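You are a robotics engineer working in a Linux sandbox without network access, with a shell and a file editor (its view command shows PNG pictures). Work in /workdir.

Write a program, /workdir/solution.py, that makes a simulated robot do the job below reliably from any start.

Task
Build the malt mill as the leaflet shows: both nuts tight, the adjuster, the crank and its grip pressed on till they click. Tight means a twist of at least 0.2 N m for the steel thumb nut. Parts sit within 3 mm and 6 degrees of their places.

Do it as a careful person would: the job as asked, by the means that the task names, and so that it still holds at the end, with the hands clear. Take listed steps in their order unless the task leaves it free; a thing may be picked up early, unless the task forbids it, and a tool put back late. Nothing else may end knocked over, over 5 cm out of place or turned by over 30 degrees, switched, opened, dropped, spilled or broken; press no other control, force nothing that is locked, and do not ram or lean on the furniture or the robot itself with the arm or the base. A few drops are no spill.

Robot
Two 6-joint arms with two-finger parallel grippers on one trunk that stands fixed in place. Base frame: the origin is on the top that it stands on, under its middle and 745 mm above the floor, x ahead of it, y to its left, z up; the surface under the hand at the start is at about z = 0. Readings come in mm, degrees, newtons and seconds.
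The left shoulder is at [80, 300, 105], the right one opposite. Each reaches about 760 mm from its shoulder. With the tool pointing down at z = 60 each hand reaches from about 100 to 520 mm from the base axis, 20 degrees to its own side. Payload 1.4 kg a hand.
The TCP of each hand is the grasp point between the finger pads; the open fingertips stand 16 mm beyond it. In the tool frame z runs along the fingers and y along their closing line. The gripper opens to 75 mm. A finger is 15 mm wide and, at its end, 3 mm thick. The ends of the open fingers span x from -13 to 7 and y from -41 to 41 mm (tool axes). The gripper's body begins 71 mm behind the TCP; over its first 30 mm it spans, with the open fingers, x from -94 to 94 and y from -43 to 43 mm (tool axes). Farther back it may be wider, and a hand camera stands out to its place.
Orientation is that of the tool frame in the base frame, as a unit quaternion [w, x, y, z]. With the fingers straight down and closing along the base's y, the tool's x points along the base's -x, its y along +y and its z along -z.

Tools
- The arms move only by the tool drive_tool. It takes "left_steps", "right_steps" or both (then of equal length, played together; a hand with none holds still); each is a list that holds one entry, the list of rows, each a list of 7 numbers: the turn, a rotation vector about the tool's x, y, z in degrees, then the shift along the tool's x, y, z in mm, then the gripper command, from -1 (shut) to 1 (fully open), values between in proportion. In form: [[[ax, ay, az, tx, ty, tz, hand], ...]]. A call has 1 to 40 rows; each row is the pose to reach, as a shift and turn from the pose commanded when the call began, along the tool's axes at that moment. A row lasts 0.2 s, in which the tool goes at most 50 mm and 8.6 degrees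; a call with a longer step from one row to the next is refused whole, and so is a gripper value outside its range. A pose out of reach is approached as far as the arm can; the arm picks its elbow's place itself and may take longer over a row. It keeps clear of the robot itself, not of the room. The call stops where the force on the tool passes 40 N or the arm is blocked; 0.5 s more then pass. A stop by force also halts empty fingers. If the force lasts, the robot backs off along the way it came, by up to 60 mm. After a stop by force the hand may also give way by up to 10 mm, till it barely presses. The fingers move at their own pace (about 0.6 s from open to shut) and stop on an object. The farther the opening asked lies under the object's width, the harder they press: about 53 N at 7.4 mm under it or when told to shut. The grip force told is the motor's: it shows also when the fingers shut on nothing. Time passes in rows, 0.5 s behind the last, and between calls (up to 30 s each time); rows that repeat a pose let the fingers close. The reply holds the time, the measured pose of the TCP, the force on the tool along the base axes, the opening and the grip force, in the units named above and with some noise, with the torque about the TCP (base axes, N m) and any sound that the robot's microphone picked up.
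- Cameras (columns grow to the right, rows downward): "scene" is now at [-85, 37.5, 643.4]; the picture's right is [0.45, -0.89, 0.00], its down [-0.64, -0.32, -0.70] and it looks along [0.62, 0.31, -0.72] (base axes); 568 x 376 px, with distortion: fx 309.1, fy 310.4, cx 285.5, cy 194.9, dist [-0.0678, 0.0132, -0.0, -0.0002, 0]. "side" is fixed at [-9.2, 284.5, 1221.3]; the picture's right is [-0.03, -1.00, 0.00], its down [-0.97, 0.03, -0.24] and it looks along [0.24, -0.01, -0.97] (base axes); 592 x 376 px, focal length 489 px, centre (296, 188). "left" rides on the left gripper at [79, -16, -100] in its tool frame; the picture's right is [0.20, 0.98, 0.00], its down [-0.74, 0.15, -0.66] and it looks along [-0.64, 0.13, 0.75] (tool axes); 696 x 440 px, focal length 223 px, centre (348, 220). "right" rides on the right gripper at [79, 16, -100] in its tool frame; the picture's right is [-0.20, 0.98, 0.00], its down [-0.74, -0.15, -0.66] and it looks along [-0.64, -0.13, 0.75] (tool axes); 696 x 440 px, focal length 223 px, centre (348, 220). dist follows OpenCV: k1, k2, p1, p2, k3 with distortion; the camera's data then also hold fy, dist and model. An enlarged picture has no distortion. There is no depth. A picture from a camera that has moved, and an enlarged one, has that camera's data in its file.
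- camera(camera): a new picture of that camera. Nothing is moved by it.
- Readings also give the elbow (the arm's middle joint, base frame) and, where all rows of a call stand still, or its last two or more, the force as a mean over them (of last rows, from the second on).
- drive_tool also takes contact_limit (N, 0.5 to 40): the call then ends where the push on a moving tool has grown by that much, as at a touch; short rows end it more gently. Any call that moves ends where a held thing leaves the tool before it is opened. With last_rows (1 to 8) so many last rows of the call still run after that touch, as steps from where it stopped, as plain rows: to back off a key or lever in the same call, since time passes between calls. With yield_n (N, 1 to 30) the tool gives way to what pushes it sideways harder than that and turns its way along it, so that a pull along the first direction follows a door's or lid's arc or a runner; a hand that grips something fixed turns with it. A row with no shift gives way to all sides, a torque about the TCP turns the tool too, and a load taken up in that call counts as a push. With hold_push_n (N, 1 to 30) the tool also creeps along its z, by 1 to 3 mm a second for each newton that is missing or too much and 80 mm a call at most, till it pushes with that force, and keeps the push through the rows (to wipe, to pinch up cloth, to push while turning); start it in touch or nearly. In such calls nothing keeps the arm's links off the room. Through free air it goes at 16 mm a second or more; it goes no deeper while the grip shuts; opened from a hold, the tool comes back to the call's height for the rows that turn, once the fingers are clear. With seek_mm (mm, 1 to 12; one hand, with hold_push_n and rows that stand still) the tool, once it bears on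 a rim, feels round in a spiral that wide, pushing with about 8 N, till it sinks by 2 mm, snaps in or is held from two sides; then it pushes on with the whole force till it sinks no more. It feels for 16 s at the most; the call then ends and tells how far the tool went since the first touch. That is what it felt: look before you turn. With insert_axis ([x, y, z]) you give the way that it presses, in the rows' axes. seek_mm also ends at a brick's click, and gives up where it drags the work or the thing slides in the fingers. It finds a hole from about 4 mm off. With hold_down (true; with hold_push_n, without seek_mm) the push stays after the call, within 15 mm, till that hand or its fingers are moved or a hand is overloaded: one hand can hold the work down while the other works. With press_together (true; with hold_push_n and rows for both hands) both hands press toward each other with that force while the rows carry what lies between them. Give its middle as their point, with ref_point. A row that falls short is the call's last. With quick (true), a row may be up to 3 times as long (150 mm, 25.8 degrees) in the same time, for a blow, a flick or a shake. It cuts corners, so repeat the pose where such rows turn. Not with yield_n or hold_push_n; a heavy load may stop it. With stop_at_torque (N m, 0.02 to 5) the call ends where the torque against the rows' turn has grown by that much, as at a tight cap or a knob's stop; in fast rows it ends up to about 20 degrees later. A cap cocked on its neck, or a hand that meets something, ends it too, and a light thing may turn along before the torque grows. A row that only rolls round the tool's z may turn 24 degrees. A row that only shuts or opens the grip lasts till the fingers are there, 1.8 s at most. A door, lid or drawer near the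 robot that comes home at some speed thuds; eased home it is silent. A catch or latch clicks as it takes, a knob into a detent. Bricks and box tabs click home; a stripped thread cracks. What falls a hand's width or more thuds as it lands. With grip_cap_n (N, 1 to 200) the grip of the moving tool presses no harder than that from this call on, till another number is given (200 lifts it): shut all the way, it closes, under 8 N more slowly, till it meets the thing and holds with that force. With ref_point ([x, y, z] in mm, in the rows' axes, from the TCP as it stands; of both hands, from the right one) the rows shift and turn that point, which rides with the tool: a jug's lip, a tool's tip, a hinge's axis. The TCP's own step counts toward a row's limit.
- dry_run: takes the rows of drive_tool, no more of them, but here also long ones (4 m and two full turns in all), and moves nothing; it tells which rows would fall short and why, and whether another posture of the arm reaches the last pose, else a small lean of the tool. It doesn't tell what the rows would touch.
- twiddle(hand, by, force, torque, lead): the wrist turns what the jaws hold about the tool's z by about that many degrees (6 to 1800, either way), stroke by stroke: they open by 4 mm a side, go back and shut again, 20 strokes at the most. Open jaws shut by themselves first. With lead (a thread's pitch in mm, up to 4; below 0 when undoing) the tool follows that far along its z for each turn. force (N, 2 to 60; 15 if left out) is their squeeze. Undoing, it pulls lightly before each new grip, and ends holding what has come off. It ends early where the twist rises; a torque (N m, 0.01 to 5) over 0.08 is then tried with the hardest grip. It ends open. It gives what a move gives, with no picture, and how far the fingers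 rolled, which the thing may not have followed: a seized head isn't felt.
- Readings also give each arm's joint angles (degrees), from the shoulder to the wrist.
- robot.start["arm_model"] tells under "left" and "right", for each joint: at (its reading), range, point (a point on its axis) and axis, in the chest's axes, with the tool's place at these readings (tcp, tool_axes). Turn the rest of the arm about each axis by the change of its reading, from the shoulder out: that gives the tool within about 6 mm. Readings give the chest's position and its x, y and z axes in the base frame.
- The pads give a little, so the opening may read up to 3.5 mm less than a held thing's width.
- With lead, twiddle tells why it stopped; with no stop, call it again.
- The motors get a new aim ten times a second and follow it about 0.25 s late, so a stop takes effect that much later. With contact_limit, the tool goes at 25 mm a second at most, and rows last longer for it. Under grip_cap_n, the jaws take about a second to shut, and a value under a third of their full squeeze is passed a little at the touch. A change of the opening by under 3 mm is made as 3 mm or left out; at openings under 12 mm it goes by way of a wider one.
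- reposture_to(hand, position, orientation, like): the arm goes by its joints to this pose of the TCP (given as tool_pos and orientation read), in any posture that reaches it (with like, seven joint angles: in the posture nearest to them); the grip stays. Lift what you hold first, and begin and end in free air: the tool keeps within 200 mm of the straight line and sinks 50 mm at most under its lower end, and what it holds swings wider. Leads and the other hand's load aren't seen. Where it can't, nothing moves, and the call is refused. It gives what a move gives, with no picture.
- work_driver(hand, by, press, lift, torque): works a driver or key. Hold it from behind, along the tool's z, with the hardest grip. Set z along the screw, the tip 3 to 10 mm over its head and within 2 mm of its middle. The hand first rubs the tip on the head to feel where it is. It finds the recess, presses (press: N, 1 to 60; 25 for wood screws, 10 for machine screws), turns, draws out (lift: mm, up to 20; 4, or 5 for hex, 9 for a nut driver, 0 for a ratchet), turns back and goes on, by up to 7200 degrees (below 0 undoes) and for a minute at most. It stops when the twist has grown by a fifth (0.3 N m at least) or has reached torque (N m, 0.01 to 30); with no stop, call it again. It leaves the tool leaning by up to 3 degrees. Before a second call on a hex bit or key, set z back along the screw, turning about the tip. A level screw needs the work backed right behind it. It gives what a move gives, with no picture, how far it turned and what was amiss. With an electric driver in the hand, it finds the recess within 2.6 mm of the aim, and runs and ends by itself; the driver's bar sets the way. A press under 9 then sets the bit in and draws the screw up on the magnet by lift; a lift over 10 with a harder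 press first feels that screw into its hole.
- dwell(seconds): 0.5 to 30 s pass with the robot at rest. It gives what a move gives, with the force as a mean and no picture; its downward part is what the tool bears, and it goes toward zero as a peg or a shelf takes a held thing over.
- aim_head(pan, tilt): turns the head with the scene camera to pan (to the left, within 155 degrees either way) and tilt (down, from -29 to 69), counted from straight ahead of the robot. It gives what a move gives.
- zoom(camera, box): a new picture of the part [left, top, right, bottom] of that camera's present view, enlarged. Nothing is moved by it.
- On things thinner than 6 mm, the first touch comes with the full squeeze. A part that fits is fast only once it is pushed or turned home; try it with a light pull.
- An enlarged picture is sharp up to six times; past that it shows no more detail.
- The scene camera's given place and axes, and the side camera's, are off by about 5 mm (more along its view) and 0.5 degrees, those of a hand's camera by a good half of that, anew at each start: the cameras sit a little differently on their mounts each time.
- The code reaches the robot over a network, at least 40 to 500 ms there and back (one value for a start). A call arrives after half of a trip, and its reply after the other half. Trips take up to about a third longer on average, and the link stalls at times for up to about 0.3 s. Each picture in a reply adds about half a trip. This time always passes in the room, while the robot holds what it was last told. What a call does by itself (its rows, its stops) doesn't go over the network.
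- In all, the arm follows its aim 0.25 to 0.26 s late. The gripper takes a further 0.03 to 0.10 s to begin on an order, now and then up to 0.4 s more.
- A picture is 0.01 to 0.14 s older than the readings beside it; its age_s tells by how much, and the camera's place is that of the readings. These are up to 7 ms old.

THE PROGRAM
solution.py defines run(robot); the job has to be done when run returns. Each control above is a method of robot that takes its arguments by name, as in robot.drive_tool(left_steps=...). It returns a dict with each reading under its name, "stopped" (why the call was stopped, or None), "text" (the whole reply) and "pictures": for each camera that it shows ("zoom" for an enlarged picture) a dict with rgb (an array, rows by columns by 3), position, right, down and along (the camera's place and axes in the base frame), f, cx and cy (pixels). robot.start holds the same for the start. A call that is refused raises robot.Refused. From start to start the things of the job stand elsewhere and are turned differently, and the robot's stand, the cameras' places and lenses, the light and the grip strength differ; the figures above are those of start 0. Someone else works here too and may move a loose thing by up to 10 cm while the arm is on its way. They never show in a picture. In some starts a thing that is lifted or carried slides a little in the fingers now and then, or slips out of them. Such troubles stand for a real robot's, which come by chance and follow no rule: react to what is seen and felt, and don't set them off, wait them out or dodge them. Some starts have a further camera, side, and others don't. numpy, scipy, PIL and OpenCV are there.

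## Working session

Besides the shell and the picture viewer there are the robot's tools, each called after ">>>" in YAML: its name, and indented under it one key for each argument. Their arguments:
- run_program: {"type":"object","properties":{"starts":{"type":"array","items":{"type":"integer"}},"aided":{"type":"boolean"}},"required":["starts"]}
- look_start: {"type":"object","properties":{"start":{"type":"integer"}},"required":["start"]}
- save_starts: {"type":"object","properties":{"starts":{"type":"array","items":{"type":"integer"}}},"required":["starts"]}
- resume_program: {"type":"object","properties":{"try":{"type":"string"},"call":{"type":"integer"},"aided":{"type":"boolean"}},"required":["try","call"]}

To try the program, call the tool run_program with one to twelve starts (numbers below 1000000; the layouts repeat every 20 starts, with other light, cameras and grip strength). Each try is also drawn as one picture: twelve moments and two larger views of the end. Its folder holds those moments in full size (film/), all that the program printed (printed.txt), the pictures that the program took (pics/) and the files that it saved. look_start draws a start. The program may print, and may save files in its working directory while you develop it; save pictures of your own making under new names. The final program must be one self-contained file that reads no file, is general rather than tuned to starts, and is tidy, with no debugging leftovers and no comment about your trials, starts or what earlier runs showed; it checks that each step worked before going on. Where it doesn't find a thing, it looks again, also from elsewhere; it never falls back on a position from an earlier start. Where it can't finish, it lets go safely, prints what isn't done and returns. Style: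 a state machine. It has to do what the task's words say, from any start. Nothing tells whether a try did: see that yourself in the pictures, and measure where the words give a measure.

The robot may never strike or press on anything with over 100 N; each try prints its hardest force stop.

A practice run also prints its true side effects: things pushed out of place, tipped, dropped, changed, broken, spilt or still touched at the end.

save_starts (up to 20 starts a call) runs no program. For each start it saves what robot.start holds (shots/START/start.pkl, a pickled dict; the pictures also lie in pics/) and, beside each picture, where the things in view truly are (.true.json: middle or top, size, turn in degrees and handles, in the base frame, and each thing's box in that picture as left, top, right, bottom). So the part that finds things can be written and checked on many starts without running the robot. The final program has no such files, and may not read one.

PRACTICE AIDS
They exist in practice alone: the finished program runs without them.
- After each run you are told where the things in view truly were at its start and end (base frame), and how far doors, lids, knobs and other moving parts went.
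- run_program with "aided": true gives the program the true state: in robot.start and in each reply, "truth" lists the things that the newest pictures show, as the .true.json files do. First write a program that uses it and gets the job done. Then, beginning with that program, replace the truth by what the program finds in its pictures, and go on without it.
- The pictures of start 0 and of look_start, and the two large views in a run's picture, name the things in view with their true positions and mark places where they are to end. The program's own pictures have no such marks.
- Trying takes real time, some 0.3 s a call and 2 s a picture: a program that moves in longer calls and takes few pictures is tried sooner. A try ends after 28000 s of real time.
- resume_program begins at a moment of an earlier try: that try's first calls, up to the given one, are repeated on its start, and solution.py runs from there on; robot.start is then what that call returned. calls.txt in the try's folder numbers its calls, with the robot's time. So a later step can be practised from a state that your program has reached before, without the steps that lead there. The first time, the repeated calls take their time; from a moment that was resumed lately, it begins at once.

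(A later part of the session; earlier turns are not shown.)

```bash
cd /workdir && wc -l src/* dev/*.py && ls runs | head -50
```

```text
    22 src/a_head.py
   181 src/b_kin.py
    58 src/c_calib.py
   135 src/d_shapes.py
   220 src/e_vision.py
   151 src/f_parts.py
   118 src/g_room.py
   125 src/h_arm.py
    57 src/i_eye.py
   217 src/j_find.py
     8 dev/cal0.py
    18 dev/d1.py
    40 dev/d2.py
    19 dev/d3.py
    31 dev/dims.py
    20 dev/e1.py
    34 dev/e2.py
    41 dev/e3.py
    27 dev/e4.py
    39 dev/errm.py
    28 dev/exp0.py
    15 dev/fake.py
    21 dev/g1.py
    37 dev/kin0.py
    34 dev/lib.py
   106 dev/old_sift_calib.py
    68 dev/sfm.py
    13 dev/sheet.py
    17 dev/t1.py
    15 dev/t10.py
    15 dev/t11.py
    14 dev/t12.py
    10 dev/t13.py
    14 dev/t14.py
    14 dev/t2.py
    50 dev/t3.py
    12 dev/t4.py
    11 dev/t5.py
    11 dev/t6.py
     9 dev/t7.py
    21 dev/t8.py
    21 dev/t9.py
    12 dev/t_cal.py
     9 dev/trk.py
    16 dev/trk2.py
  2154 total
002_start1
003_start0
004_start0
006_start0
007_start0
007_start24
008_start0
009_start0
010_start3
011_start3
012_start0
012_start12
012_start22
012_start29
012_start3
012_start38
012_start45
012_start57
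012_start66
012_start8
```

```bash
cd /workdir && cat src/a_head.py src/b_kin.py src/c_calib.py
```

```text
"""Builds the malt mill as its leaflet shows, with the left arm and the camera on its hand.

Lengths are in mm, angles in degrees and forces in N. Poses are 4x4 matrices; the table's top is z = 0.
"""
import copy
import itertools
from dataclasses import dataclass, field, replace
from enum import Enum, auto
from functools import cached_property

import cv2
import numpy as np
from scipy import fft, ndimage
from scipy.optimize import least_squares
from scipy.sparse.csgraph import dijkstra
from scipy.spatial.transform import Rotation

UP = np.array([0.0, 0.0, 1.0])


class Trouble(Exception):
    """A move that cannot be planned, or that did not go as planned."""


# ---------------------------------------------------------------- poses

def pose(rotation=np.eye(3), position=(0, 0, 0)):
    rotation, position = np.asarray(rotation, float), np.asarray(position, float)
    out = np.zeros(np.broadcast_shapes(rotation.shape[:-2], position.shape[:-1]) + (4, 4))
    out[..., :3, :3], out[..., :3, 3], out[..., 3, 3] = rotation, position, 1
    return out


def shift(position):
    return pose(position=position)


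def turn(axis, degrees):
    """A turn about the x, y or z axis (0, 1 or 2)."""
    angle = np.radians(degrees)
    i, j = (axis + 1) % 3, (axis + 2) % 3
    out = np.zeros(np.shape(angle) + (4, 4))
    out[..., axis, axis] = out[..., 3, 3] = 1
    out[..., i, i] = out[..., j, j] = np.cos(angle)
    out[..., j, i] = np.sin(angle)
    out[..., i, j] = -out[..., j, i]
    return out


def inverse(frame):
    back = np.swapaxes(frame[..., :3, :3], -1, -2)
    return pose(back, -(back @ frame[..., :3, 3:])[..., 0])


def apply(frame, points):
    points = np.asarray(points, float)
    if points.ndim == 1:
        return frame[..., :3, :3] @ points + frame[..., :3, 3]
    return points @ np.swapaxes(frame[..., :3, :3], -1, -2) + frame[..., None, :3, 3]


def from_twist(twist):
    """The pose given by a rotation vector and a shift."""
    return pose(Rotation.from_rotvec(twist[:3], degrees=True).as_matrix(), twist[3:])


def to_twist(frame):
    return np.r_[Rotation.from_matrix(frame[:3, :3]).as_rotvec(degrees=True), frame[:3, 3]]


def length(vectors):
    return np.linalg.norm(vectors, axis=-1)


def unit(vectors):
    return vectors / np.maximum(length(vectors), 1e-9)[..., None]


def angle_between(a, b):
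    return np.degrees(np.arccos(np.clip(np.sum(unit(a) * unit(b), -1), -1, 1)))


def heading(vector):
    return np.degrees(np.arctan2(vector[..., 1], vector[..., 0]))


def wrap(degrees):
    return (degrees + 180) % 360 - 180


def swing(frame, axis):
    """The frame turned about its origin by the least angle that lays its z along the axis."""
    normal = np.cross(frame[:3, 2], axis)
    if length(normal) < 1e-9:
        normal = frame[:3, 0]
    rotation = Rotation.from_rotvec(unit(normal) * angle_between(frame[:3, 2], axis), degrees=True)
    return pose(rotation.as_matrix() @ frame[:3, :3], frame[:3, 3])


def spins(step):
    return turn(2, np.arange(0, 360, step))


def grid(*axes):
    """All combinations of the given values, one array for each axis."""
    return [values.ravel() for values in np.meshgrid(*axes, indexing="ij")]


# ---------------------------------------------------------------- the left arm's kinematics

ARM_FOOT = np.array([60.0, 300.0, 105.0])
SHOULDER_OUT, UPPER_ARM, FOREARM, WRIST_DROP = 20.0, 264.0, (245.0, 60.0), 74.0
WRIST_TO_TCP = np.array([44.0, 0.0, 166.3])
JOINT_MIN = np.array([-148.0, -88.0, 2.0, -88.0, 2.0, -118.0])
JOINT_MAX = np.array([173.0, 118.0, 175.0, 88.0, 178.0, 118.0])
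WORK_MIN = np.maximum(JOINT_MIN, [-110, -55, 22, -88, 10, -118])
WORK_MAX = np.minimum(JOINT_MAX, [105, 118, 175, 88, 170, 118])


def link_frames(joints):
    """The frames at the shoulder, elbow, forearm's end, wrist and TCP."""
    q = np.moveaxis(np.asarray(joints, float), -1, 0)
    shoulder = shift(ARM_FOOT) @ turn(2, -q[0]) @ shift([SHOULDER_OUT, 0, 0]) @ turn(1, q[1])
    elbow = shoulder @ shift([0, 0, UPPER_ARM]) @ turn(1, q[2] - 90)
    knuckle = elbow @ shift([FOREARM[0], 0, FOREARM[1]]) @ turn(1, q[3] - 90)
    wrist = knuckle @ shift([0, 0, -WRIST_DROP]) @ turn(0, q[4] - 90)
    tool = wrist @ turn(2, q[5]) @ turn(1, 180) @ shift(WRIST_TO_TCP)
    return shoulder, elbow, knuckle, wrist, tool


def forward(joints):
    return link_frames(joints)[-1]


def backward(tool):
    """The joint angles of a TCP pose, NaN beyond the arm's length."""
    wrist = apply(tool, -WRIST_TO_TCP) - ARM_FOOT
    yaw = heading(wrist)
    local = turn(2, -yaw) @ tool @ turn(1, 180)
    pitch = np.arctan2(local[..., 0, 2], local[..., 2, 2])
    out = length(wrist[..., :2]) - SHOULDER_OUT + WRIST_DROP * np.sin(pitch)
    high = wrist[..., 2] + WRIST_DROP * np.cos(pitch)
    fore = np.hypot(*FOREARM)
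    with np.errstate(invalid="ignore"):
        bend = np.arccos((out ** 2 + high ** 2 - UPPER_ARM ** 2 - fore ** 2) / (2 * UPPER_ARM * fore))
    second = np.arctan2(out, high) - np.arctan2(fore * np.sin(bend), UPPER_ARM + fore * np.cos(bend))
    third = bend + np.arctan2(FOREARM[1], FOREARM[0])
    return np.degrees(np.stack([
        -np.radians(yaw), second, third, pitch + np.pi - second - third,
        np.arccos(np.clip(local[..., 1, 2], -1, 1)), np.arctan2(local[..., 1, 0], local[..., 1, 1])], -1))


def joint_axes(joints):
    """A point on each joint's axis and its direction, and the frames of the links."""
    frames = shoulder, elbow, knuckle, wrist, tool = link_frames(joints)
    across = shoulder[..., :3, 1]
    points = [np.broadcast_to(ARM_FOOT, across.shape)] + [f[..., :3, 3] for f in (shoulder, elbow, knuckle, wrist, wrist)]
    axes = [np.broadcast_to(-UP, across.shape), across, across, across, wrist[..., :3, 0], wrist[..., :3, 2]]
    return np.stack(points, -2), np.stack(axes, -2), frames


def jacobian(joints):
    """How far the TCP goes for each degree of each joint (3 x 6)."""
    points, axes, frames = joint_axes(joints)
    return np.radians(np.cross(axes, frames[-1][:3, 3] - points)).T


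@dataclass
class Load:
    """A force on the tool, along the base axes, and the point of the tool frame where it acts."""
    force: np.ndarray = field(default_factory=lambda: np.zeros(3))
    point: np.ndarray = field(default_factory=lambda: np.zeros(3))


def joint_torques(joints, load):
    """The torques that the arm's own weight and that the load put on the joints, in N m."""
    points, axes, (shoulder, elbow, knuckle, wrist, tool) = joint_axes(joints)

    def torque(force, at):
        return np.sum(np.cross(at[..., None, :] - points, force[..., None, :]) * axes, -1) / 1000

    links = [(2, 11.8, apply(shoulder, [0, 0, UPPER_ARM / 2])), (3, 9.8, apply(elbow, [122, 0, 30])),
             (4, 4.4, apply(knuckle, [0, 0, -37])), (5, 3.9, wrist[..., :3, 3]), (6, 6.9, apply(tool, [-44, 0, -100]))]
    own = sum(torque(-weight * UP, centre) * (np.arange(6) < carriers) for carriers, weight, centre in links)
    return own, torque(load.force, tool[..., :3, 3] + (tool[..., :3, :3] @ load.point[..., None])[..., 0])


def joint_room(joints):
    """How far the joint nearest to the end of its working range is from it; negative beyond."""
    return np.nan_to_num(np.minimum(joints - WORK_MIN, WORK_MAX - joints).min(-1), nan=-99)


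def read_tool(reply):
    w, x, y, z = reply["left_orientation"]
    return pose(Rotation.from_quat([x, y, z, w]).as_matrix(), reply["left_tool_pos"])


def read_joints(reply):
    """The joint readings, sharpened with the finer reading of the TCP's place."""
    joints = np.delete(np.array(reply["left_joint angles"], float), 2)
    slope = jacobian(joints)
    miss = reply["left_tool_pos"] - forward(joints)[:3, 3]
    return joints + slope.T @ np.linalg.solve(slope @ slope.T + 4 * np.eye(3), miss)


# ---------------------------------------------------------------- where the hand and its camera truly are

CAMERA_MOUNT = pose(Rotation.from_matrix([[0.202, -0.739, -0.643], [0.979, 0.152, 0.133], [0, -0.656, 0.755]])
                    .as_matrix(), [78.7, -16.3, -100.1])
FOCAL, PICTURE = 223.1, np.array([696, 440])
BACKLASH = np.array([0.1, 0, 0, 0, 0, 0])
MOTOR_GIVE = np.degrees(1 / np.array([80, 80, 80, 10, 10, 10]))  # degrees for each N m, which the readings show

# What the readings miss, joint by joint: an offset, a give under torque, a play and an error of scale.
USUAL_ERRORS = np.array([[0, 0, 0, 0, 0, 0], [0, 0.03, 0.015, 0.28, 0.6, 0.6], [0, 0.17, 0, 0.05, 0.15, 0], [0] * 6])
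ERROR_SPREAD = np.array([[0, 2, 2, 2.5, 2, 3], [0, 0.015, 0.02, 0.08, 0.3, 0], [0, 0.1, 0, 0.1, 0.2, 0],
                         [0.3, 0.2, 0.2, 0.2, 0.3, 0.15]])
PLAY_TORQUE = np.array([0.25, 0.25, 0.25, 0.05, 0.05, 0.05])
HOME = np.array([0.0, 10, 80, 65, 90, 0])


@dataclass
class Stance:
    """What the true pose of the hand follows from: the joint readings and the torques on the joints."""
    joints: np.ndarray
    torques: np.ndarray


@dataclass
class Calibration:
    """The errors of the joints, the place of the camera on the hand and that of the arm on the table."""
    errors: np.ndarray = field(default_factory=USUAL_ERRORS.copy)
    mount: np.ndarray = field(default_factory=CAMERA_MOUNT.copy)
    foot: np.ndarray = field(default_factory=lambda: np.eye(4))

    SPREAD = np.r_[ERROR_SPREAD.ravel(), 0.3, 0.3, 0.3, 2.5, 2.5, 5, 0.7, 1, 4]

    @classmethod
    def from_deviations(cls, deviations):
        errors, mount, foot = np.split(deviations * cls.SPREAD, [24, 30])
        return cls(USUAL_ERRORS + errors.reshape(4, 6), CAMERA_MOUNT @ from_twist(mount),
                   from_twist([*foot[:2], 0, 0, 0, foot[2]]))

    def error(self, joints, torques):
        offset, give, play, scale = self.errors
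        return offset + give * torques + play * np.tanh(torques / PLAY_TORQUE) + scale * np.radians(joints - HOME)

    def joints(self, stance):
        return stance.joints + self.error(stance.joints, stance.torques)

    def tool(self, joints):
        return self.foot @ forward(joints)

    def solve(self, tool):
        return backward(inverse(self.foot) @ tool)

    def command(self, joints, load):
        """What the motors must be told so that the joints truly stand there and bear the load."""
        reading = joints - self.errors[0]
        own, outer = joint_torques(reading, load)
        return joints - self.error(reading, own + outer) - MOTOR_GIVE * outer
```

```bash
cd /workdir && cat src/d_shapes.py src/e_vision.py
```

```text
# ---------------------------------------------------------------- shapes

@dataclass
class Solid:
    """A box or a cylinder along z, with round holes (x, y, radius, from z, to z) along z."""
    centre: np.ndarray
    half: np.ndarray
    is_round: bool
    holes: tuple = ()

    def distance(self, points):
        """How far the points lie outside; the holes count as filled."""
        offset = np.abs(points - self.centre)
        if self.is_round:
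            over = np.stack([np.hypot(offset[..., 0], offset[..., 1]), offset[..., 2]], -1) - self.half[1:]
        else:
            over = offset - self.half
        return length(np.maximum(over, 0)) + np.minimum(over.max(-1), 0)

    def hides(self, points, eye, margin):
        """Whether the solid, grown by the margin, lies between each point and the eye."""
        start, way, half = points - self.centre, eye - points + 1e-9, self.half + margin
        ends = (np.array([-half, half])[:, None] - start) / way
        enter, leave = np.maximum(ends.min(0).max(1), 0), np.minimum(ends.max(0).min(1), 1)
        if self.is_round:
            a, b = np.sum(way[:, :2] ** 2, 1), np.sum(way[:, :2] * start[:, :2], 1)
            root = np.sqrt(np.maximum(b * b - a * (np.sum(start[:, :2] ** 2, 1) - half[0] ** 2), 0))
            enter, leave = np.maximum(enter, (-b - root) / a), np.minimum(leave, (-b + root) / a)
        hidden = enter < leave
        for x, y, radius, low, high in self.holes:
            passes = True
            for step in (enter, leave):
                at = points + way * step[:, None]
                passes &= (np.hypot(at[:, 0] - x, at[:, 1] - y) < radius - margin) & (at[:, 2] > low) & (at[:, 2] < high)
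            hidden &= ~passes
        return hidden


class Shape:
    """Solids, and the edges by which a picture shows them."""

    def __init__(self):
        self.solids, self.lines, self.arcs, self.barrels = [], [], [], []

    def box(self, centre, size, holes=(), axes=(0, 1, 2)):
        """A box with holes (x, y, radius) through it, and edges along the given axes."""
        centre, half = np.array(centre, float), np.array(size) / 2
        self.solids.append(Solid(centre, half, False, tuple((x, y, r, -1e3, 1e3) for x, y, r in holes)))
        for axis, a, b in itertools.product(axes, (-1, 1), (-1, 1)):
            self.lines.append([centre + half * np.roll([end, a, b], axis) for end in (-1, 1)])
        self.arcs += [(x, y, centre[2] + side * half[2], r, 0, 360) for x, y, r in holes for side in (-1, 1)]
        return self

    def lathe(self, profile, at=(0, 0), bore=None, arc=(0, 360)):
        """A turned body from its (radius, z) outline, bottom first, and its bore (radius, from z, to z)."""
        holes = ()
        if bore:
            holes = ((*at, bore[0], bore[1] - 0.1, bore[2] + 0.1),)
            self.arcs += [(*at, z, bore[0], 0, 360) for z in bore[1:] if z in (profile[0][1], profile[-1][1])]
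        self.arcs += [(*at, z, radius, *arc) for radius, z in profile]
        for (r0, z0), (r1, z1) in zip(profile, profile[1:]):
            if z1 > z0:
                half = np.array([min(r0, r1), min(r0, r1), (z1 - z0) / 2])
                self.solids.append(Solid(np.array([*at, (z0 + z1) / 2]), half, True, holes))
                if r0 == r1:
                    self.barrels.append((*at, z0, z1, r0))
        return self

    def add(self, other, offset):
        """Takes in another shape, shifted by the offset."""
        x, y, z = offset
        self.solids += [replace(solid, centre=solid.centre + offset, holes=tuple(
            np.add(hole, (x, y, 0, z, z)) for hole in solid.holes)) for solid in other.solids]
        self.lines += [np.add(line, offset) for line in other.lines]
        self.arcs += [np.add(arc, (x, y, z, 0, 0, 0)) for arc in other.arcs]
        self.barrels += [np.add(barrel, (x, y, z, z, 0)) for barrel in other.barrels]
        return self

    @cached_property
    def size(self):
        return length(np.ptp(self.corners, axis=0))

    @cached_property
    def corners(self):
        """The corners of the box around the shape."""
        ends = np.array([solid.centre + side * solid.half for solid in self.solids for side in (-1, 1)])
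        return np.stack(grid(*zip(ends.min(0), ends.max(0))), 1)

    @cached_property
    def skin(self):
        """Points on the surface of the shape."""
        points = []
        for solid in self.solids:
            spots = np.stack(grid(*[np.linspace(-0.9, 0.9, 3 + int(half ** 0.7)) for half in solid.half]), 1)
            if solid.is_round:
                out = np.maximum(length(spots[:, :2]), np.abs(spots[:, 2]))
            else:
                out = np.abs(spots).max(1)
            spots = solid.centre + (spots / out[:, None].clip(0.1))[out > 0.8] * solid.half
            for x, y, radius, low, high in solid.holes:
                spots = spots[(length(spots[:, :2] - (x, y)) > radius + 1) | (spots[:, 2] < low) | (spots[:, 2] > high)]
            points.append(spots)
        return np.concatenate(points)

    def distance(self, points):
        return np.min([solid.distance(points) for solid in self.solids], 0)

    def hides(self, points, eye, margin=-0.15):
        hidden = np.zeros(len(points), bool)
        for solid in self.solids:
            hidden |= solid.hides(points, eye, margin)
        return hidden

    def edges(self, eye, spacing):
        """Points along all edges and along the flanks of the barrels as seen from the eye, and their directions."""
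        lines, points, ways = list(self.lines), [], []
        for x, y, low, high, radius in self.barrels:
            towards = eye[:2] - (x, y)
            if length(towards) > radius:
                for side in (-1, 1):
                    angle = np.arctan2(towards[1], towards[0]) + side * np.arccos(radius / length(towards))
                    lines.append([np.array([x + radius * np.cos(angle), y + radius * np.sin(angle), z])
                                  for z in (low, high)])
        for start, end in lines:
            count = max(int(length(end - start) / spacing), 1)
            points.append(start + np.outer((np.arange(count) + 0.5) / count, end - start))
            ways.append(np.tile(unit(end - start), (count, 1)))
        for x, y, z, radius, first, last in self.arcs:
            count = max(int(np.radians(last - first) * radius / spacing), 12)
            angle = np.radians(np.linspace(first, last, count, endpoint=False))
            points.append(np.c_[x + radius * np.cos(angle), y + radius * np.sin(angle), np.full(count, z)])
            ways.append(np.c_[-np.sin(angle), np.cos(angle), 0 * angle])
        return np.concatenate(points), np.concatenate(ways)


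# ---------------------------------------------------------------- fitting shapes to pictures

def edge_field(image, faint):
    """For each pixel the way of its edge, as a complex number of twice the angle that is near 1 for a clear edge."""
    across, down = [cv2.Sobel(image, cv2.CV_32F, *order, scale=1 / 8) for order in ((1, 0), (0, 1))]
    xx, xy, yy = [cv2.transform(a * b, np.ones((1, 3))) for a, b in ((across, across), (across, down), (down, down))]
    return (xx - yy + 2j * xy) * (1 / (xx + yy + np.float32(faint) ** 2))


def doubled(normals):
    return (normals[..., 0] + 1j * normals[..., 1]) ** 2


class View:
    """A picture of the hand's camera, with the pose of the camera and the things that may hide others in it."""

    def __init__(self, picture, stance, opening=75.0):
        self.rgb, self.focal, self.stance, self.opening = picture["rgb"], picture["f"], stance, opening
        self.centre = np.array([picture["cx"], picture["cy"]]) - 0.5
        self.size = np.array(self.rgb.shape[1::-1])
        self.smooth = cv2.GaussianBlur(self.rgb.astype(np.float32), (0, 0), 0.8)
        self.grain = max(np.median(length(np.diff(self.smooth[::4], axis=1))), 0.25)
        self.camera = self.tool = None
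        self.blockers, self.fields = [], {}

    def place(self, calibration):
        self.tool = calibration.tool(calibration.joints(self.stance))
        self.camera = self.tool @ calibration.mount
        return self

    def among(self, things, target):
        """The same view with those things as blockers that may stand between the camera and the target."""
        view, eye, middle = copy.copy(self), self.camera[:3, 3], target.middle()

        def in_the_way(thing):
            sight = np.linspace(eye, middle, 20)
            return thing.kind.shape.distance(apply(inverse(thing.frame), sight)).min() < target.kind.shape.size / 2

        view.blockers = [thing for thing in things if thing is not target and in_the_way(thing)]
        return view

    def colours(self, thing):
        """The z in its own frame and the colour of each visible point of a thing."""
        shape = thing.kind.shape
        points = shape.skin[~shape.hides(shape.skin, apply(inverse(thing.frame), self.camera[:3, 3]))]
        points = points[self.shows(apply(thing.frame, points))]
        columns, rows = np.round(self.project(apply(thing.frame, points))).astype(int).T
        return points[:, 2], self.smooth[rows, columns]

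    def table_points(self, step):
        """Where the lines of sight of every so many pixels meet the table."""
        rows, columns = grid(*[np.arange(step / 2, size, step) for size in self.size[::-1]])
        ways = np.c_[(np.c_[columns, rows] - self.centre) / self.focal, np.ones(len(rows))] @ self.camera[:3, :3].T
        return self.camera[:3, 3] - ways * self.camera[2, 3] / np.minimum(ways[:, 2:], -0.05)

    def project(self, points):
        local = (points - self.camera[:3, 3]) @ self.camera[:3, :3]
        return local[..., :2] / np.maximum(local[..., 2:], 1) * self.focal + self.centre

    def mm_per_pixel(self, point):
        local = apply(inverse(self.camera), point)
        return max(local[2], 20) / self.focal

    def shows(self, points, border=3):
        """Whether the points lie in the picture and neither the gripper nor a blocker hides them."""
        pixels = self.project(points)
        seen = np.all((pixels > border) & (pixels < self.size - 1 - border), 1)
        seen &= (points - self.camera[:3, 3]) @ self.camera[:3, 2] > 20
        to_tool = inverse(self.tool)
        seen[seen] = ~gripper_hides(apply(to_tool, points[seen]), apply(to_tool, self.camera[:3, 3]), self.opening)
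        for thing in self.blockers:
            back = inverse(thing.frame)
            seen[seen] = ~thing.kind.shape.hides(apply(back, points[seen]), apply(back, self.camera[:3, 3]), 0.5)
        return seen

    def outline(self, shape, frame, spacing):
        """The visible edge points of a shape, their pixels, and the normals of the edges in the picture."""
        eye = apply(inverse(frame), self.camera[:3, 3])
        points, ways = shape.edges(eye, spacing)
        clear = ~shape.hides(points, eye)
        points, ways = apply(frame, points[clear]), ways[clear] @ frame[:3, :3].T
        seen = self.shows(points)
        points, ways = points[seen], ways[seen]
        pixels = self.project(points)
        along = self.project(points + 0.1 * ways) - pixels
        long_enough = length(along) > 0.025 / self.mm_per_pixel(frame[:3, 3])
        return points[long_enough], pixels[long_enough], unit(along[long_enough]) @ [[0, 1], [-1, 0]]

    def agreement(self, shape, frames, blur):
        """How well the edges of the shape lie on the picture's in each of some like poses, and how many count."""
        middle = frames[len(frames) // 2]
        points, _, normals = self.outline(shape, middle, shape.size / 25)
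        if len(points) < 8:
            return np.zeros(len(frames)), 0
        step = max(round(0.7 * blur / self.mm_per_pixel(points.mean(0))), 1)
        if step not in self.fields:
            small = cv2.resize(self.smooth, None, fx=1 / step, fy=1 / step, interpolation=cv2.INTER_AREA)
            self.fields[step] = np.pad(edge_field(small, 1.5 + self.grain), 1)
        edges = self.fields[step]
        pixels = (self.project(apply(frames @ inverse(middle), points)) + 0.5) / step + 1
        columns, rows = np.moveaxis(np.clip(pixels, 0, np.array(edges.shape[::-1]) - 1).astype(int), -1, 0)
        return (edges[rows, columns] * doubled(normals).conj()).real.sum(1), len(points)

    def steps(self, pixels, normals, reach):
        """Where the colour steps along each normal, and how clearly (0 to 1; 0 where it does not)."""
        offsets = np.arange(-reach - 2, reach + 3, dtype=np.float32)
        along = normals @ [[0, 1], [-1, 0]]
        colours = 0
        for side in (-2, 0, 2):
            at = (pixels + side * along)[:, None] + offsets[:, None] * normals[:, None]
            colours = colours + cv2.remap(self.smooth, at.astype(np.float32), None, cv2.INTER_LINEAR,
                                          borderMode=cv2.BORDER_REPLICATE) / 3
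        slope = length(colours[:, 2:] - colours[:, :-2]) / 2
        left, middle, right = slope[:, :-2], slope[:, 1:-1], slope[:, 2:]
        peak = (middle > left) & (middle >= right)
        where = offsets[2:-2] + np.where(peak, (right - left) / np.maximum(2 * (2 * middle - left - right), 1e-6), 0)
        return where, peak * middle ** 2 / (middle ** 2 + (3 * self.grain) ** 2)


FINGER_SIDES = np.array([[1, 0, 0, 8.5], [0, 0, 1, 18], [-0.69, 0, 0.72, 24], [0, 0, -1, 75], [-1, 0, 0, 97],
                         [0, -1, 0, 1.0], [0, 0.94, 0.34, 10.5], [0, 1, 0, 29]])


def gripper_hides(points, eye, opening):
    """Whether a finger or the gripper's body lies between the points and the eye, all in the tool frame."""
    hidden = Solid(np.array([-44, 0, -105]), np.array([54, 48, 37]), False).hides(points, eye, 0)
    for side in (-1, 1):
        start, end = [p * [1, side, 1] - [0, opening / 2, 0] for p in (points, eye)]
        room = FINGER_SIDES[:, 3] - start @ FINGER_SIDES[:, :3].T
        rate = (end - start) @ FINGER_SIDES[:, :3].T + 1e-9
        enter = np.where(rate < 0, room / rate, 0).max(1, initial=0)
        hidden |= enter < np.where(rate > 0, room / rate, 1).min(1, initial=1)
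    return hidden


def pixel_slopes(view, points, normals, pivot):
    """How far each point crosses its edge in the picture for each degree and mm of a twist about the pivot."""
    local = (points - view.camera[:3, 3]) @ view.camera[:3, :3]
    push = np.c_[normals, -np.sum(normals * local[:, :2], 1) / local[:, 2]] * view.focal / local[:, 2:]
    push = push @ view.camera[:3, :3].T
    return np.c_[np.radians(np.cross(points - pivot, push)), push]


def nudge(frame, twist):
    """The frame turned about its own origin and shifted, both along the base axes."""
    step = from_twist(twist)
    return pose(step[:3, :3] @ frame[:3, :3], frame[:3, 3] + step[:3, 3])


def offset_from(frame, origin):
    return np.r_[to_twist(frame @ inverse(origin))[:3], frame[:3, 3] - origin[:3, 3]]


@dataclass
class Fit:
    frame: np.ndarray
    support: float
    points: int
    information: np.ndarray


def refine(shape, frame, views, spread, tolerances=(2.0, 1.0, 0.5, 0.3), prior=None):
    """Moves a shape till its edges lie on those of the pictures.

    The spread says how far it may go from the prior: six standard deviations, or their covariance.
    The support is the share of the visible edges found, beyond what chance gives.
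    """
    prior = frame if prior is None else prior
    stiffness = np.linalg.inv(np.diag(np.square(spread, dtype=float)) if np.ndim(spread) == 1 else spread)
    spacing = np.clip(shape.size / 50, 1.2, 6)
    support, count, information = 0.0, 0, np.zeros((6, 6))
    for tolerance in tolerances:
        evidence = []
        for view in views:
            points, pixels, normals = view.outline(shape, frame, spacing)
            if len(points) >= 8:
                scale = view.mm_per_pixel(points.mean(0))
                width = max(tolerance / scale, 0.7)
                evidence.append((pixel_slopes(view, points, normals, frame[:3, 3]), width, scale,
                                 *view.steps(pixels, normals, int(max(2.5 * width, 5)))))
        if not evidence:
            return Fit(frame, 0.0, 0, information)
        twist, away = np.zeros(6), offset_from(frame, prior)
        for _ in range(5):
            information, pull, found, count = np.zeros((6, 6)), np.zeros(6), 0.0, 0
            for slopes, width, scale, where, clarity in evidence:
                merit = clarity * np.exp(-0.5 * ((where - (slopes @ twist)[:, None]) / width) ** 2)
                rows, best = np.arange(len(where)), merit.argmax(1)
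                noise = (max(0.4 * width, 0.15 / scale)) ** 2 * max(len(rows) / 30, 1)
                weighted = slopes.T * merit[rows, best] / noise
                information += weighted @ slopes
                pull += weighted @ where[rows, best]
                found += merit[rows, best].sum() - 0.5 * np.minimum(2.5 * width * clarity.mean(1), 1).sum()
                count += len(rows)
            twist = np.linalg.solve(information + stiffness, pull - stiffness @ away)
        frame, support = nudge(frame, twist), found / count
    return Fit(frame, support, count, information)


def best_of(shape, frames, views, blur=1.5):
    """The one of some like poses that agrees best with the pictures, and how well (up to 1)."""
    sums, counts = zip(*[view.agreement(shape, frames, blur) for view in views])
    scores = np.sum(sums, 0) / max(sum(counts), 1)
    return frames[scores.argmax()], scores.max()


def displaced(frame, reach, step, yaws=(0,)):
    """The frame shifted sideways by all multiples of the step within the reach, and turned about the upright."""
    offsets = np.arange(-(reach // step), reach // step + 1) * step
    x, y, yaw = grid(offsets, offsets, yaws)
    return pose(turn(2, yaw)[:, :3, :3] @ frame[:3, :3], frame[:3, 3] + np.c_[x, y, 0 * x])


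def tipped(frame, reach, step):
    """The frame tipped about its origin by all multiples of the step within the reach."""
    angles = np.arange(-(reach // step), reach // step + 1) * step
    x, y = grid(angles, angles)
    return pose((turn(0, x) @ turn(1, y))[:, :3, :3] @ frame[:3, :3], frame[:3, 3])
```

```bash
cd /workdir && cat src/f_parts.py src/g_room.py
```

```text
# ---------------------------------------------------------------- the things of the job

MAT_TOP, MILL_FLOOR = 12.0, 29.6
ROLLER_X, ROD_X, ROD_TOP, CRANK_ARM = 16.5, 60.0, 123.2, 100.0


@dataclass
class Band:
    """A stretch where the fingers can hold a part. It runs along z of its frame, and they close along y."""
    width: float
    low: float
    high: float
    frame: np.ndarray = field(default_factory=lambda: np.eye(4))


@dataclass(eq=False)
class Kind:
    """A sort of thing. A part's frame lies under its middle as it sits in the mill, with z up."""
    name: str
    shape: Shape
    count: int = 1
    colours: tuple = ()  # each with the z from which on it holds
    bands: tuple = ()
    lies: tuple = ((0, 0),)  # the turns about x and y in which it can come to rest
    weight: float = 0.1
    centre: tuple = (0, 0, 8)
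    is_round: bool = True
    reversible: bool = False

    def resting(self, turns):
        """The pose in which it rests with these turns, with its middle over the origin."""
        frame = turn(1, turns[1]) @ turn(0, turns[0])
        points = apply(frame, self.shape.edges(np.zeros(3), 2)[0])
        return shift([*-(points.min(0) + points.max(0))[:2] / 2, -points[:, 2].min()]) @ frame


@dataclass(eq=False)
class Thing:
    kind: Kind
    frame: np.ndarray

    def corners(self):
        return apply(self.frame, self.kind.shape.corners)

    def middle(self):
        return self.corners().mean(0)

    def skin(self):
        return apply(self.frame, self.kind.shape.skin)

    def overlaps(self, other):
        return self.is_near(other, 0) and any(np.quantile(a.distance(b.skin()), 0.1) < -1.5
                                              for a, b in ((self, other), (other, self))) or (
            other.kind in PARTS and length(self.middle() - other.middle()) < 12)

    def is_near(self, other, reach):
        mine, others = self.corners(), other.corners()
        return np.all(mine.min(0) < others.max(0) + reach) and np.all(others.min(0) < mine.max(0) + reach)

    def gap(self, others):
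        """How far the thing is from touching the table or any of the others; negative inside them."""
        skin = self.skin()
        return min([skin[:, 2].min()] + [other.distance(skin).min() for other in others if self.is_near(other, 20)])

    def dropped(self, others):
        """The thing lowered or raised till it rests on the table or on one of the others."""
        thing = replace(self, frame=shift(14 * UP) @ self.frame)
        for _ in range(4):
            thing.frame = shift(-np.clip(thing.gap(others), -4, 40) * UP) @ thing.frame
        return thing

    def distance(self, points):
        return self.kind.shape.distance(apply(inverse(self.frame), points))


def roller(name, top, tip):
    shape = Shape().lathe([(4, 0), (5, 1), (5, 16), (15, 16), (16, 17), (16, 91), (15, 92), (5, 92),
                           (5, top - 1), (4, top)])
    return Kind(name, shape, 1, ((0, (122, 122, 114)), (top - 10, tip)), (Band(32, 17, 91), Band(10, 92, top - 1)),
                ((0, 0), (0, 90)), 5.0, (0, 0, 57))


def base_shape():
    shape = Shape().box((0, 0, -20), (199.6, 109.8, 14))
    shape.box((0, 0, -6.5), (155.7, 53.7, 13), [(side * ROLLER_X, 0, 8.2) for side in (-1, 1)])
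    for side in (-1, 1):
        shape.lathe([(3.95, 0), (3.95, ROD_TOP - 1), (2.9, ROD_TOP)], (side * ROD_X, 0))
    return shape


def crank_shape():
    shape = Shape().lathe([(10.6, 0), (10.6, 24)], bore=(5.5, 0, 18))
    shape.box((CRANK_ARM / 2, 0, 28), (CRANK_ARM, 22, 8), axes=(0,))
    shape.lathe([(11, 24), (11, 32)], arc=(90, 270)).lathe([(11, 24), (11, 32)], (CRANK_ARM, 0), arc=(-90, 90))
    return shape.lathe([(3.4, 32), (3.4, 67), (2.6, 68)], (CRANK_ARM, 0))


ANY_WAY = (0, 0), (0, 90), (0, 180)
BASE = Kind("base", base_shape(), is_round=False)
BUSH = Kind("bush", Shape().lathe([(7, 0), (8, 1), (8, 9.3), (11, 9.3), (11, 16.3)], bore=(5.8, 0, 16.3)), 4, ((0, (126, 100, 59)),),
            (Band(22, 9.3, 16.3), Band(16, 1, 9.3)), ((0, 0), (0, 72), (0, 180)))
LONG_ROLLER, SHORT_ROLLER = roller("long roller", 145, (80, 120, 86)), roller("short roller", 133, (170, 155, 58))
RING = Kind("ring", Shape().lathe([(11.5, 0), (11.5, 8.5)], bore=(5.4, 0, 8.5)), 2, ((0, (182, 182, 173)),),
            (Band(23, 0, 8.5),), ((0, 0), (0, 90)), centre=(0, 0, 4.25), reversible=True)
TUBE = Kind("tube", Shape().lathe([(9.9, 0), (9.9, 93)], bore=(5.2, 0, 93)), 2, ((0, (37, 40, 37)),),
            (Band(20, 0, 93),), ((0, 0), (0, 90)), 0.3, (0, 0, 46.5), reversible=True)
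PLATE = Kind("end plate", Shape().box((0, 0, 5), (155.7, 53.7, 9.7), [
    (side * x, 0, radius) for side in (-1, 1) for x, radius in ((ROLLER_X, 8.2), (ROD_X, 4.6))]), 1, ((0, (188, 69, 59)),),
    (Band(54, -24, 24, shift([0, 0, 5]) @ turn(1, 90)),), weight=2.0, centre=(0, 0, 5), is_round=False)
NUT = Kind("nut", Shape().lathe([(9, 0), (9, 4), (11.7, 4), (11.7, 16)], bore=(4.2, 0, 16)), 2, ((0, (73, 80, 76)),),
           (Band(23.4, 4, 16),), ANY_WAY, 0.4)
ADJUSTER = Kind("adjuster", Shape().lathe([(11.5, 0), (11.5, 14.8), (10.3, 16)], bore=(5.2, 0, 12)), 1, ((0, (165, 140, 47)),),
                (Band(23, 0, 14.8),), ANY_WAY)
CRANK = Kind("crank", crank_shape(), 1, ((0, (53, 82, 60)), (36, (120, 126, 122))), (
    Band(22, 0, 32), Band(21.2, 0, 23, turn(2, 90)), Band(8, 12, 90, shift([0, 0, 28]) @ turn(1, 90) @ turn(2, 90)),
    Band(6.8, 33, 67, shift([CRANK_ARM, 0, 0]) @ turn(2, 90))),
    ((0, 0), (90, 0), (-90, 0), (0, 15), (180, -20)), 0.7, (42, 0, 26), is_round=False)
GRIP = Kind("grip", Shape().lathe([(10.5, 0), (11.5, 1), (11.5, 40), (11.5, 57), (9.5, 60)], bore=(4.2, 0, 40)), 1, ((0, (138, 109, 72)),),
            (Band(23, 1, 57),), ANY_WAY, 0.2, (0, 0, 31))
PARTS = BUSH, LONG_ROLLER, SHORT_ROLLER, RING, TUBE, PLATE, NUT, ADJUSTER, CRANK, GRIP

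STANDS, CRANK_REST = np.array([[100, 280.4, MAT_TOP], [100, 190.3, MAT_TOP]]), np.array([10, -283.5, MAT_TOP])


def bench_shape():
    """The mat, with the two roller stands, the crank's rest and the battens for the end plate."""
    shape = Shape().box((0, 0, MAT_TOP / 2), (320, 740, MAT_TOP)).box(CRANK_REST + 12 * UP, (44, 16, 24))
    for stand, side in zip(STANDS, (-1, 1)):
        shape.box(stand + 9 * UP, (34, 34, 18), [(*stand[:2], 5.5)]).box((100, 40 * side, MAT_TOP + 5), (66, 8, 10))
    return shape


BENCH = Kind("bench", bench_shape(), is_round=False)


def block(low, high, frame=np.eye(4)):
    """A box-shaped space to keep out of."""
    return Thing(Kind("block", Shape().box(np.add(low, high) / 2, np.subtract(high, low))), frame)


def surroundings(bench):
    """The leaning leaflets, the wall behind them and the clutter on both sides of the mat."""
    return [block((0, -295, 0), (40, 155, 420), bench @ shift([180, 0, 0]) @ turn(1, 30)),
            block((0, -800, 0), (40, 800, 420), bench @ shift([191, 0, 0]) @ turn(1, 30)),
            block((330, -800, 0), (400, 800, 900), bench),
            block((-500, -800, 0), (200, -465, 45), bench), block((-500, 525, 0), (200, 800, 70), bench)]


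TRUNK = [block((-95, -60, 0), (50, 60, 800)), block((-100, -430, 0), (600, -235, 500))]


# ---------------------------------------------------------------- keeping clear of things

def finger_balls():
    """Balls (x, y, z, radius) that fill a finger whose inner face is y = 0."""
    balls = []
    for z in (14.5, 10, 5, -1, -8, -16, -25, -35, -47, -60):
        radius = np.interp(-z, [-14.5, 0, 20, 35, 50], [1.5, 2.8, 5, 8, 13])
        back = np.interp(-z, [-16, 0, 20, 35, 60], [-6, -18, -32, -55, -95]) + radius
        count = int((7.5 - radius - back) / max(4.5, 1.5 * radius)) + 2
        balls += [(x, radius, z, radius) for x in np.linspace(back, 7.5 - radius, count)]
    return np.array(balls)


FINGER_BALLS = finger_balls()
HAND_BALLS = np.array(
    [(x, y, -81, 13) for x in np.linspace(-86, -2, 6) for y in np.linspace(-34, 34, 5)]
    + [(-44, 0, -105, 35), (-44, 0, -130, 35), (-86, 0, -103, 24), (-44, 0, -166, 46), (87, -17, -110, 22)]
    + [(*point, 12) for point in np.linspace((-5, -2, -127), (70, -15, -109), 6)])
FOREARM_BALLS = np.array([(245, 0, 60, 50), (195, 0, 60, 40), (145, 0, 60, 40), (95, 0, 60, 40), (0, 0, 0, 55)])
SHOULDER = Shape().lathe([(44, -105), (44, -45), (62, -45), (62, 0)]).box((0, 0, -98), (80, 204, 14))
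UPPER_LINK = Shape().lathe([(46, -30), (46, UPPER_ARM)])
FAR = 40.0


def balls_around(shape):
    """Balls (x, y, z, radius) that roughly fill a shape."""
    balls = []
    for solid in shape.solids:
        radius = max(solid.half[0] if solid.is_round else solid.half.min(), 4)
        spans = np.maximum(solid.half - radius / 2, 0) * [not solid.is_round, not solid.is_round, 1]
        offsets = np.stack(grid(*[np.linspace(-span, span, int(2 * span / max(radius, 12)) + 1 + (span > 4))
                                  if span > 4 else [0] for span in spans]), 1)
        balls += [(*point, 1.15 * radius) for point in solid.centre + offsets]
    return np.array(balls)


class Room:
    """The things that the arm and what it holds must keep clear of."""

    def __init__(self):
        self.calibration, self.things, self.held = Calibration(), [], None
        self.random = np.random.default_rng(0)

    def balls(self, joints, opening, held):
        """The centres of the balls around the hand, its load and the forearm in each posture, and their radii."""
        shoulder, elbow, _, _, tool = [self.calibration.foot @ frame for frame in link_frames(joints)]
        finger = FINGER_BALLS + [0, opening / 2, 0, 0]
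        hand = [finger, finger * [1, -1, 1, 1], HAND_BALLS]
        if held:
            load = balls_around(held.kind.shape)
            hand.append(np.c_[apply(held.frame, load[:, :3]), load[:, 3]])
        hand = np.concatenate(hand)
        centres = np.concatenate([apply(tool, hand[:, :3]), apply(elbow, FOREARM_BALLS[:, :3])], 1)
        return centres, np.r_[hand[:, 3], FOREARM_BALLS[:, 3]], shoulder

    def gaps(self, joints, opening, held=None, things=None):
        """The least gap to the table, to the arm itself and to each thing, for each posture."""
        centres, radii, shoulder = self.balls(joints, opening, held)
        hand, hand_radii = centres[:, :-len(FOREARM_BALLS)], radii[:-len(FOREARM_BALLS)]
        gaps = [(centres[..., 2] - radii).min(1)]
        for shape, local in ((SHOULDER, hand - ARM_FOOT), (UPPER_LINK, apply(inverse(shoulder), hand))):
            gaps.append((shape.distance(local) - hand_radii).min(1))
        lowest, highest = (centres - radii[:, None]).min(1) - FAR, (centres + radii[:, None]).max(1) + FAR
        for thing in self.things if things is None else things:
            corners, gap = thing.corners(), np.full(len(joints), FAR)
            near = np.all((lowest < corners.max(0)) & (highest > corners.min(0)), 1)
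            if near.any():
                gap[near] = (thing.kind.shape.distance(apply(inverse(thing.frame), centres[near])) - radii).min(1)
            gaps.append(gap)
        return np.minimum(np.stack(gaps, 1), FAR)

    def clearance(self, joints, opening):
        return self.gaps(joints, opening, self.held).min(1)

    def route(self, start, goal, opening, margin=10.0):
        """A fine chain of postures from start to goal, and the clearance along it."""
        ends = self.clearance(np.array([start, goal]), opening)
        nodes, blocked, checked = np.array([start, goal]), set(), {}
        for attempt in range(7):
            marks = landmarks(nodes)
            cost = length(marks[:, None] - marks[None]).max(-1) + 25
            for _ in range(60):
                for a, b in blocked:
                    cost[a, b] = cost[b, a] = np.inf
                before = dijkstra(cost, indices=0, return_predecessors=True)[1]
                if before[1] < 0:
                    break
                chain = [1]
                while chain[0]:
                    chain.insert(0, before[chain[0]])
                for a, b in zip(chain, chain[1:]):
                    if (a, b) not in checked:
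                        path = np.linspace(nodes[a], nodes[b], int(cost[a, b] / 9) + 2)
                        away = length(landmarks(path)[:, None] - marks[None, :2]).max(-1)
                        checked[a, b] = path, self.clearance(path, opening)
                        if np.any(checked[a, b][1] < np.minimum((ends - 1 + 0.15 * away).min(1), margin)):
                            blocked.add((a, b))
                            break
                else:
                    legs = [checked[pair] for pair in zip(chain, chain[1:])]
                    return tuple(np.concatenate(part) for part in zip(*legs))
            nodes = np.concatenate([nodes, self.waypoints(start, goal, opening, margin, 1 + attempt / 2)])
        raise Trouble("no free way for the arm")

    def waypoints(self, start, goal, opening, margin, width):
        """Free postures above and around the straight way."""
        share = np.clip(self.random.uniform(-0.6, 1.6, (60, 1)), 0, 1)
        raised = self.random.uniform(0, 1, (60, 1)) * [0, -22, -14, 8, 0, 0] * width ** 0.5
        joints = start + share * (goal - start) + raised + self.random.normal(0, 1, (60, 6)) * [3, 3, 4, 8, 6, 8] * width
        joints = np.clip(joints, WORK_MIN + 5, WORK_MAX - 5)
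        return joints[self.clearance(joints, opening) > 1.5 * margin][:25]


def landmarks(joints):
    """Points that tell how far the hand moves between postures."""
    return apply(forward(joints), [[0, 0, 40], [87, -17, -110], [-95, 0, -80], [-44, 0, -200]])
```

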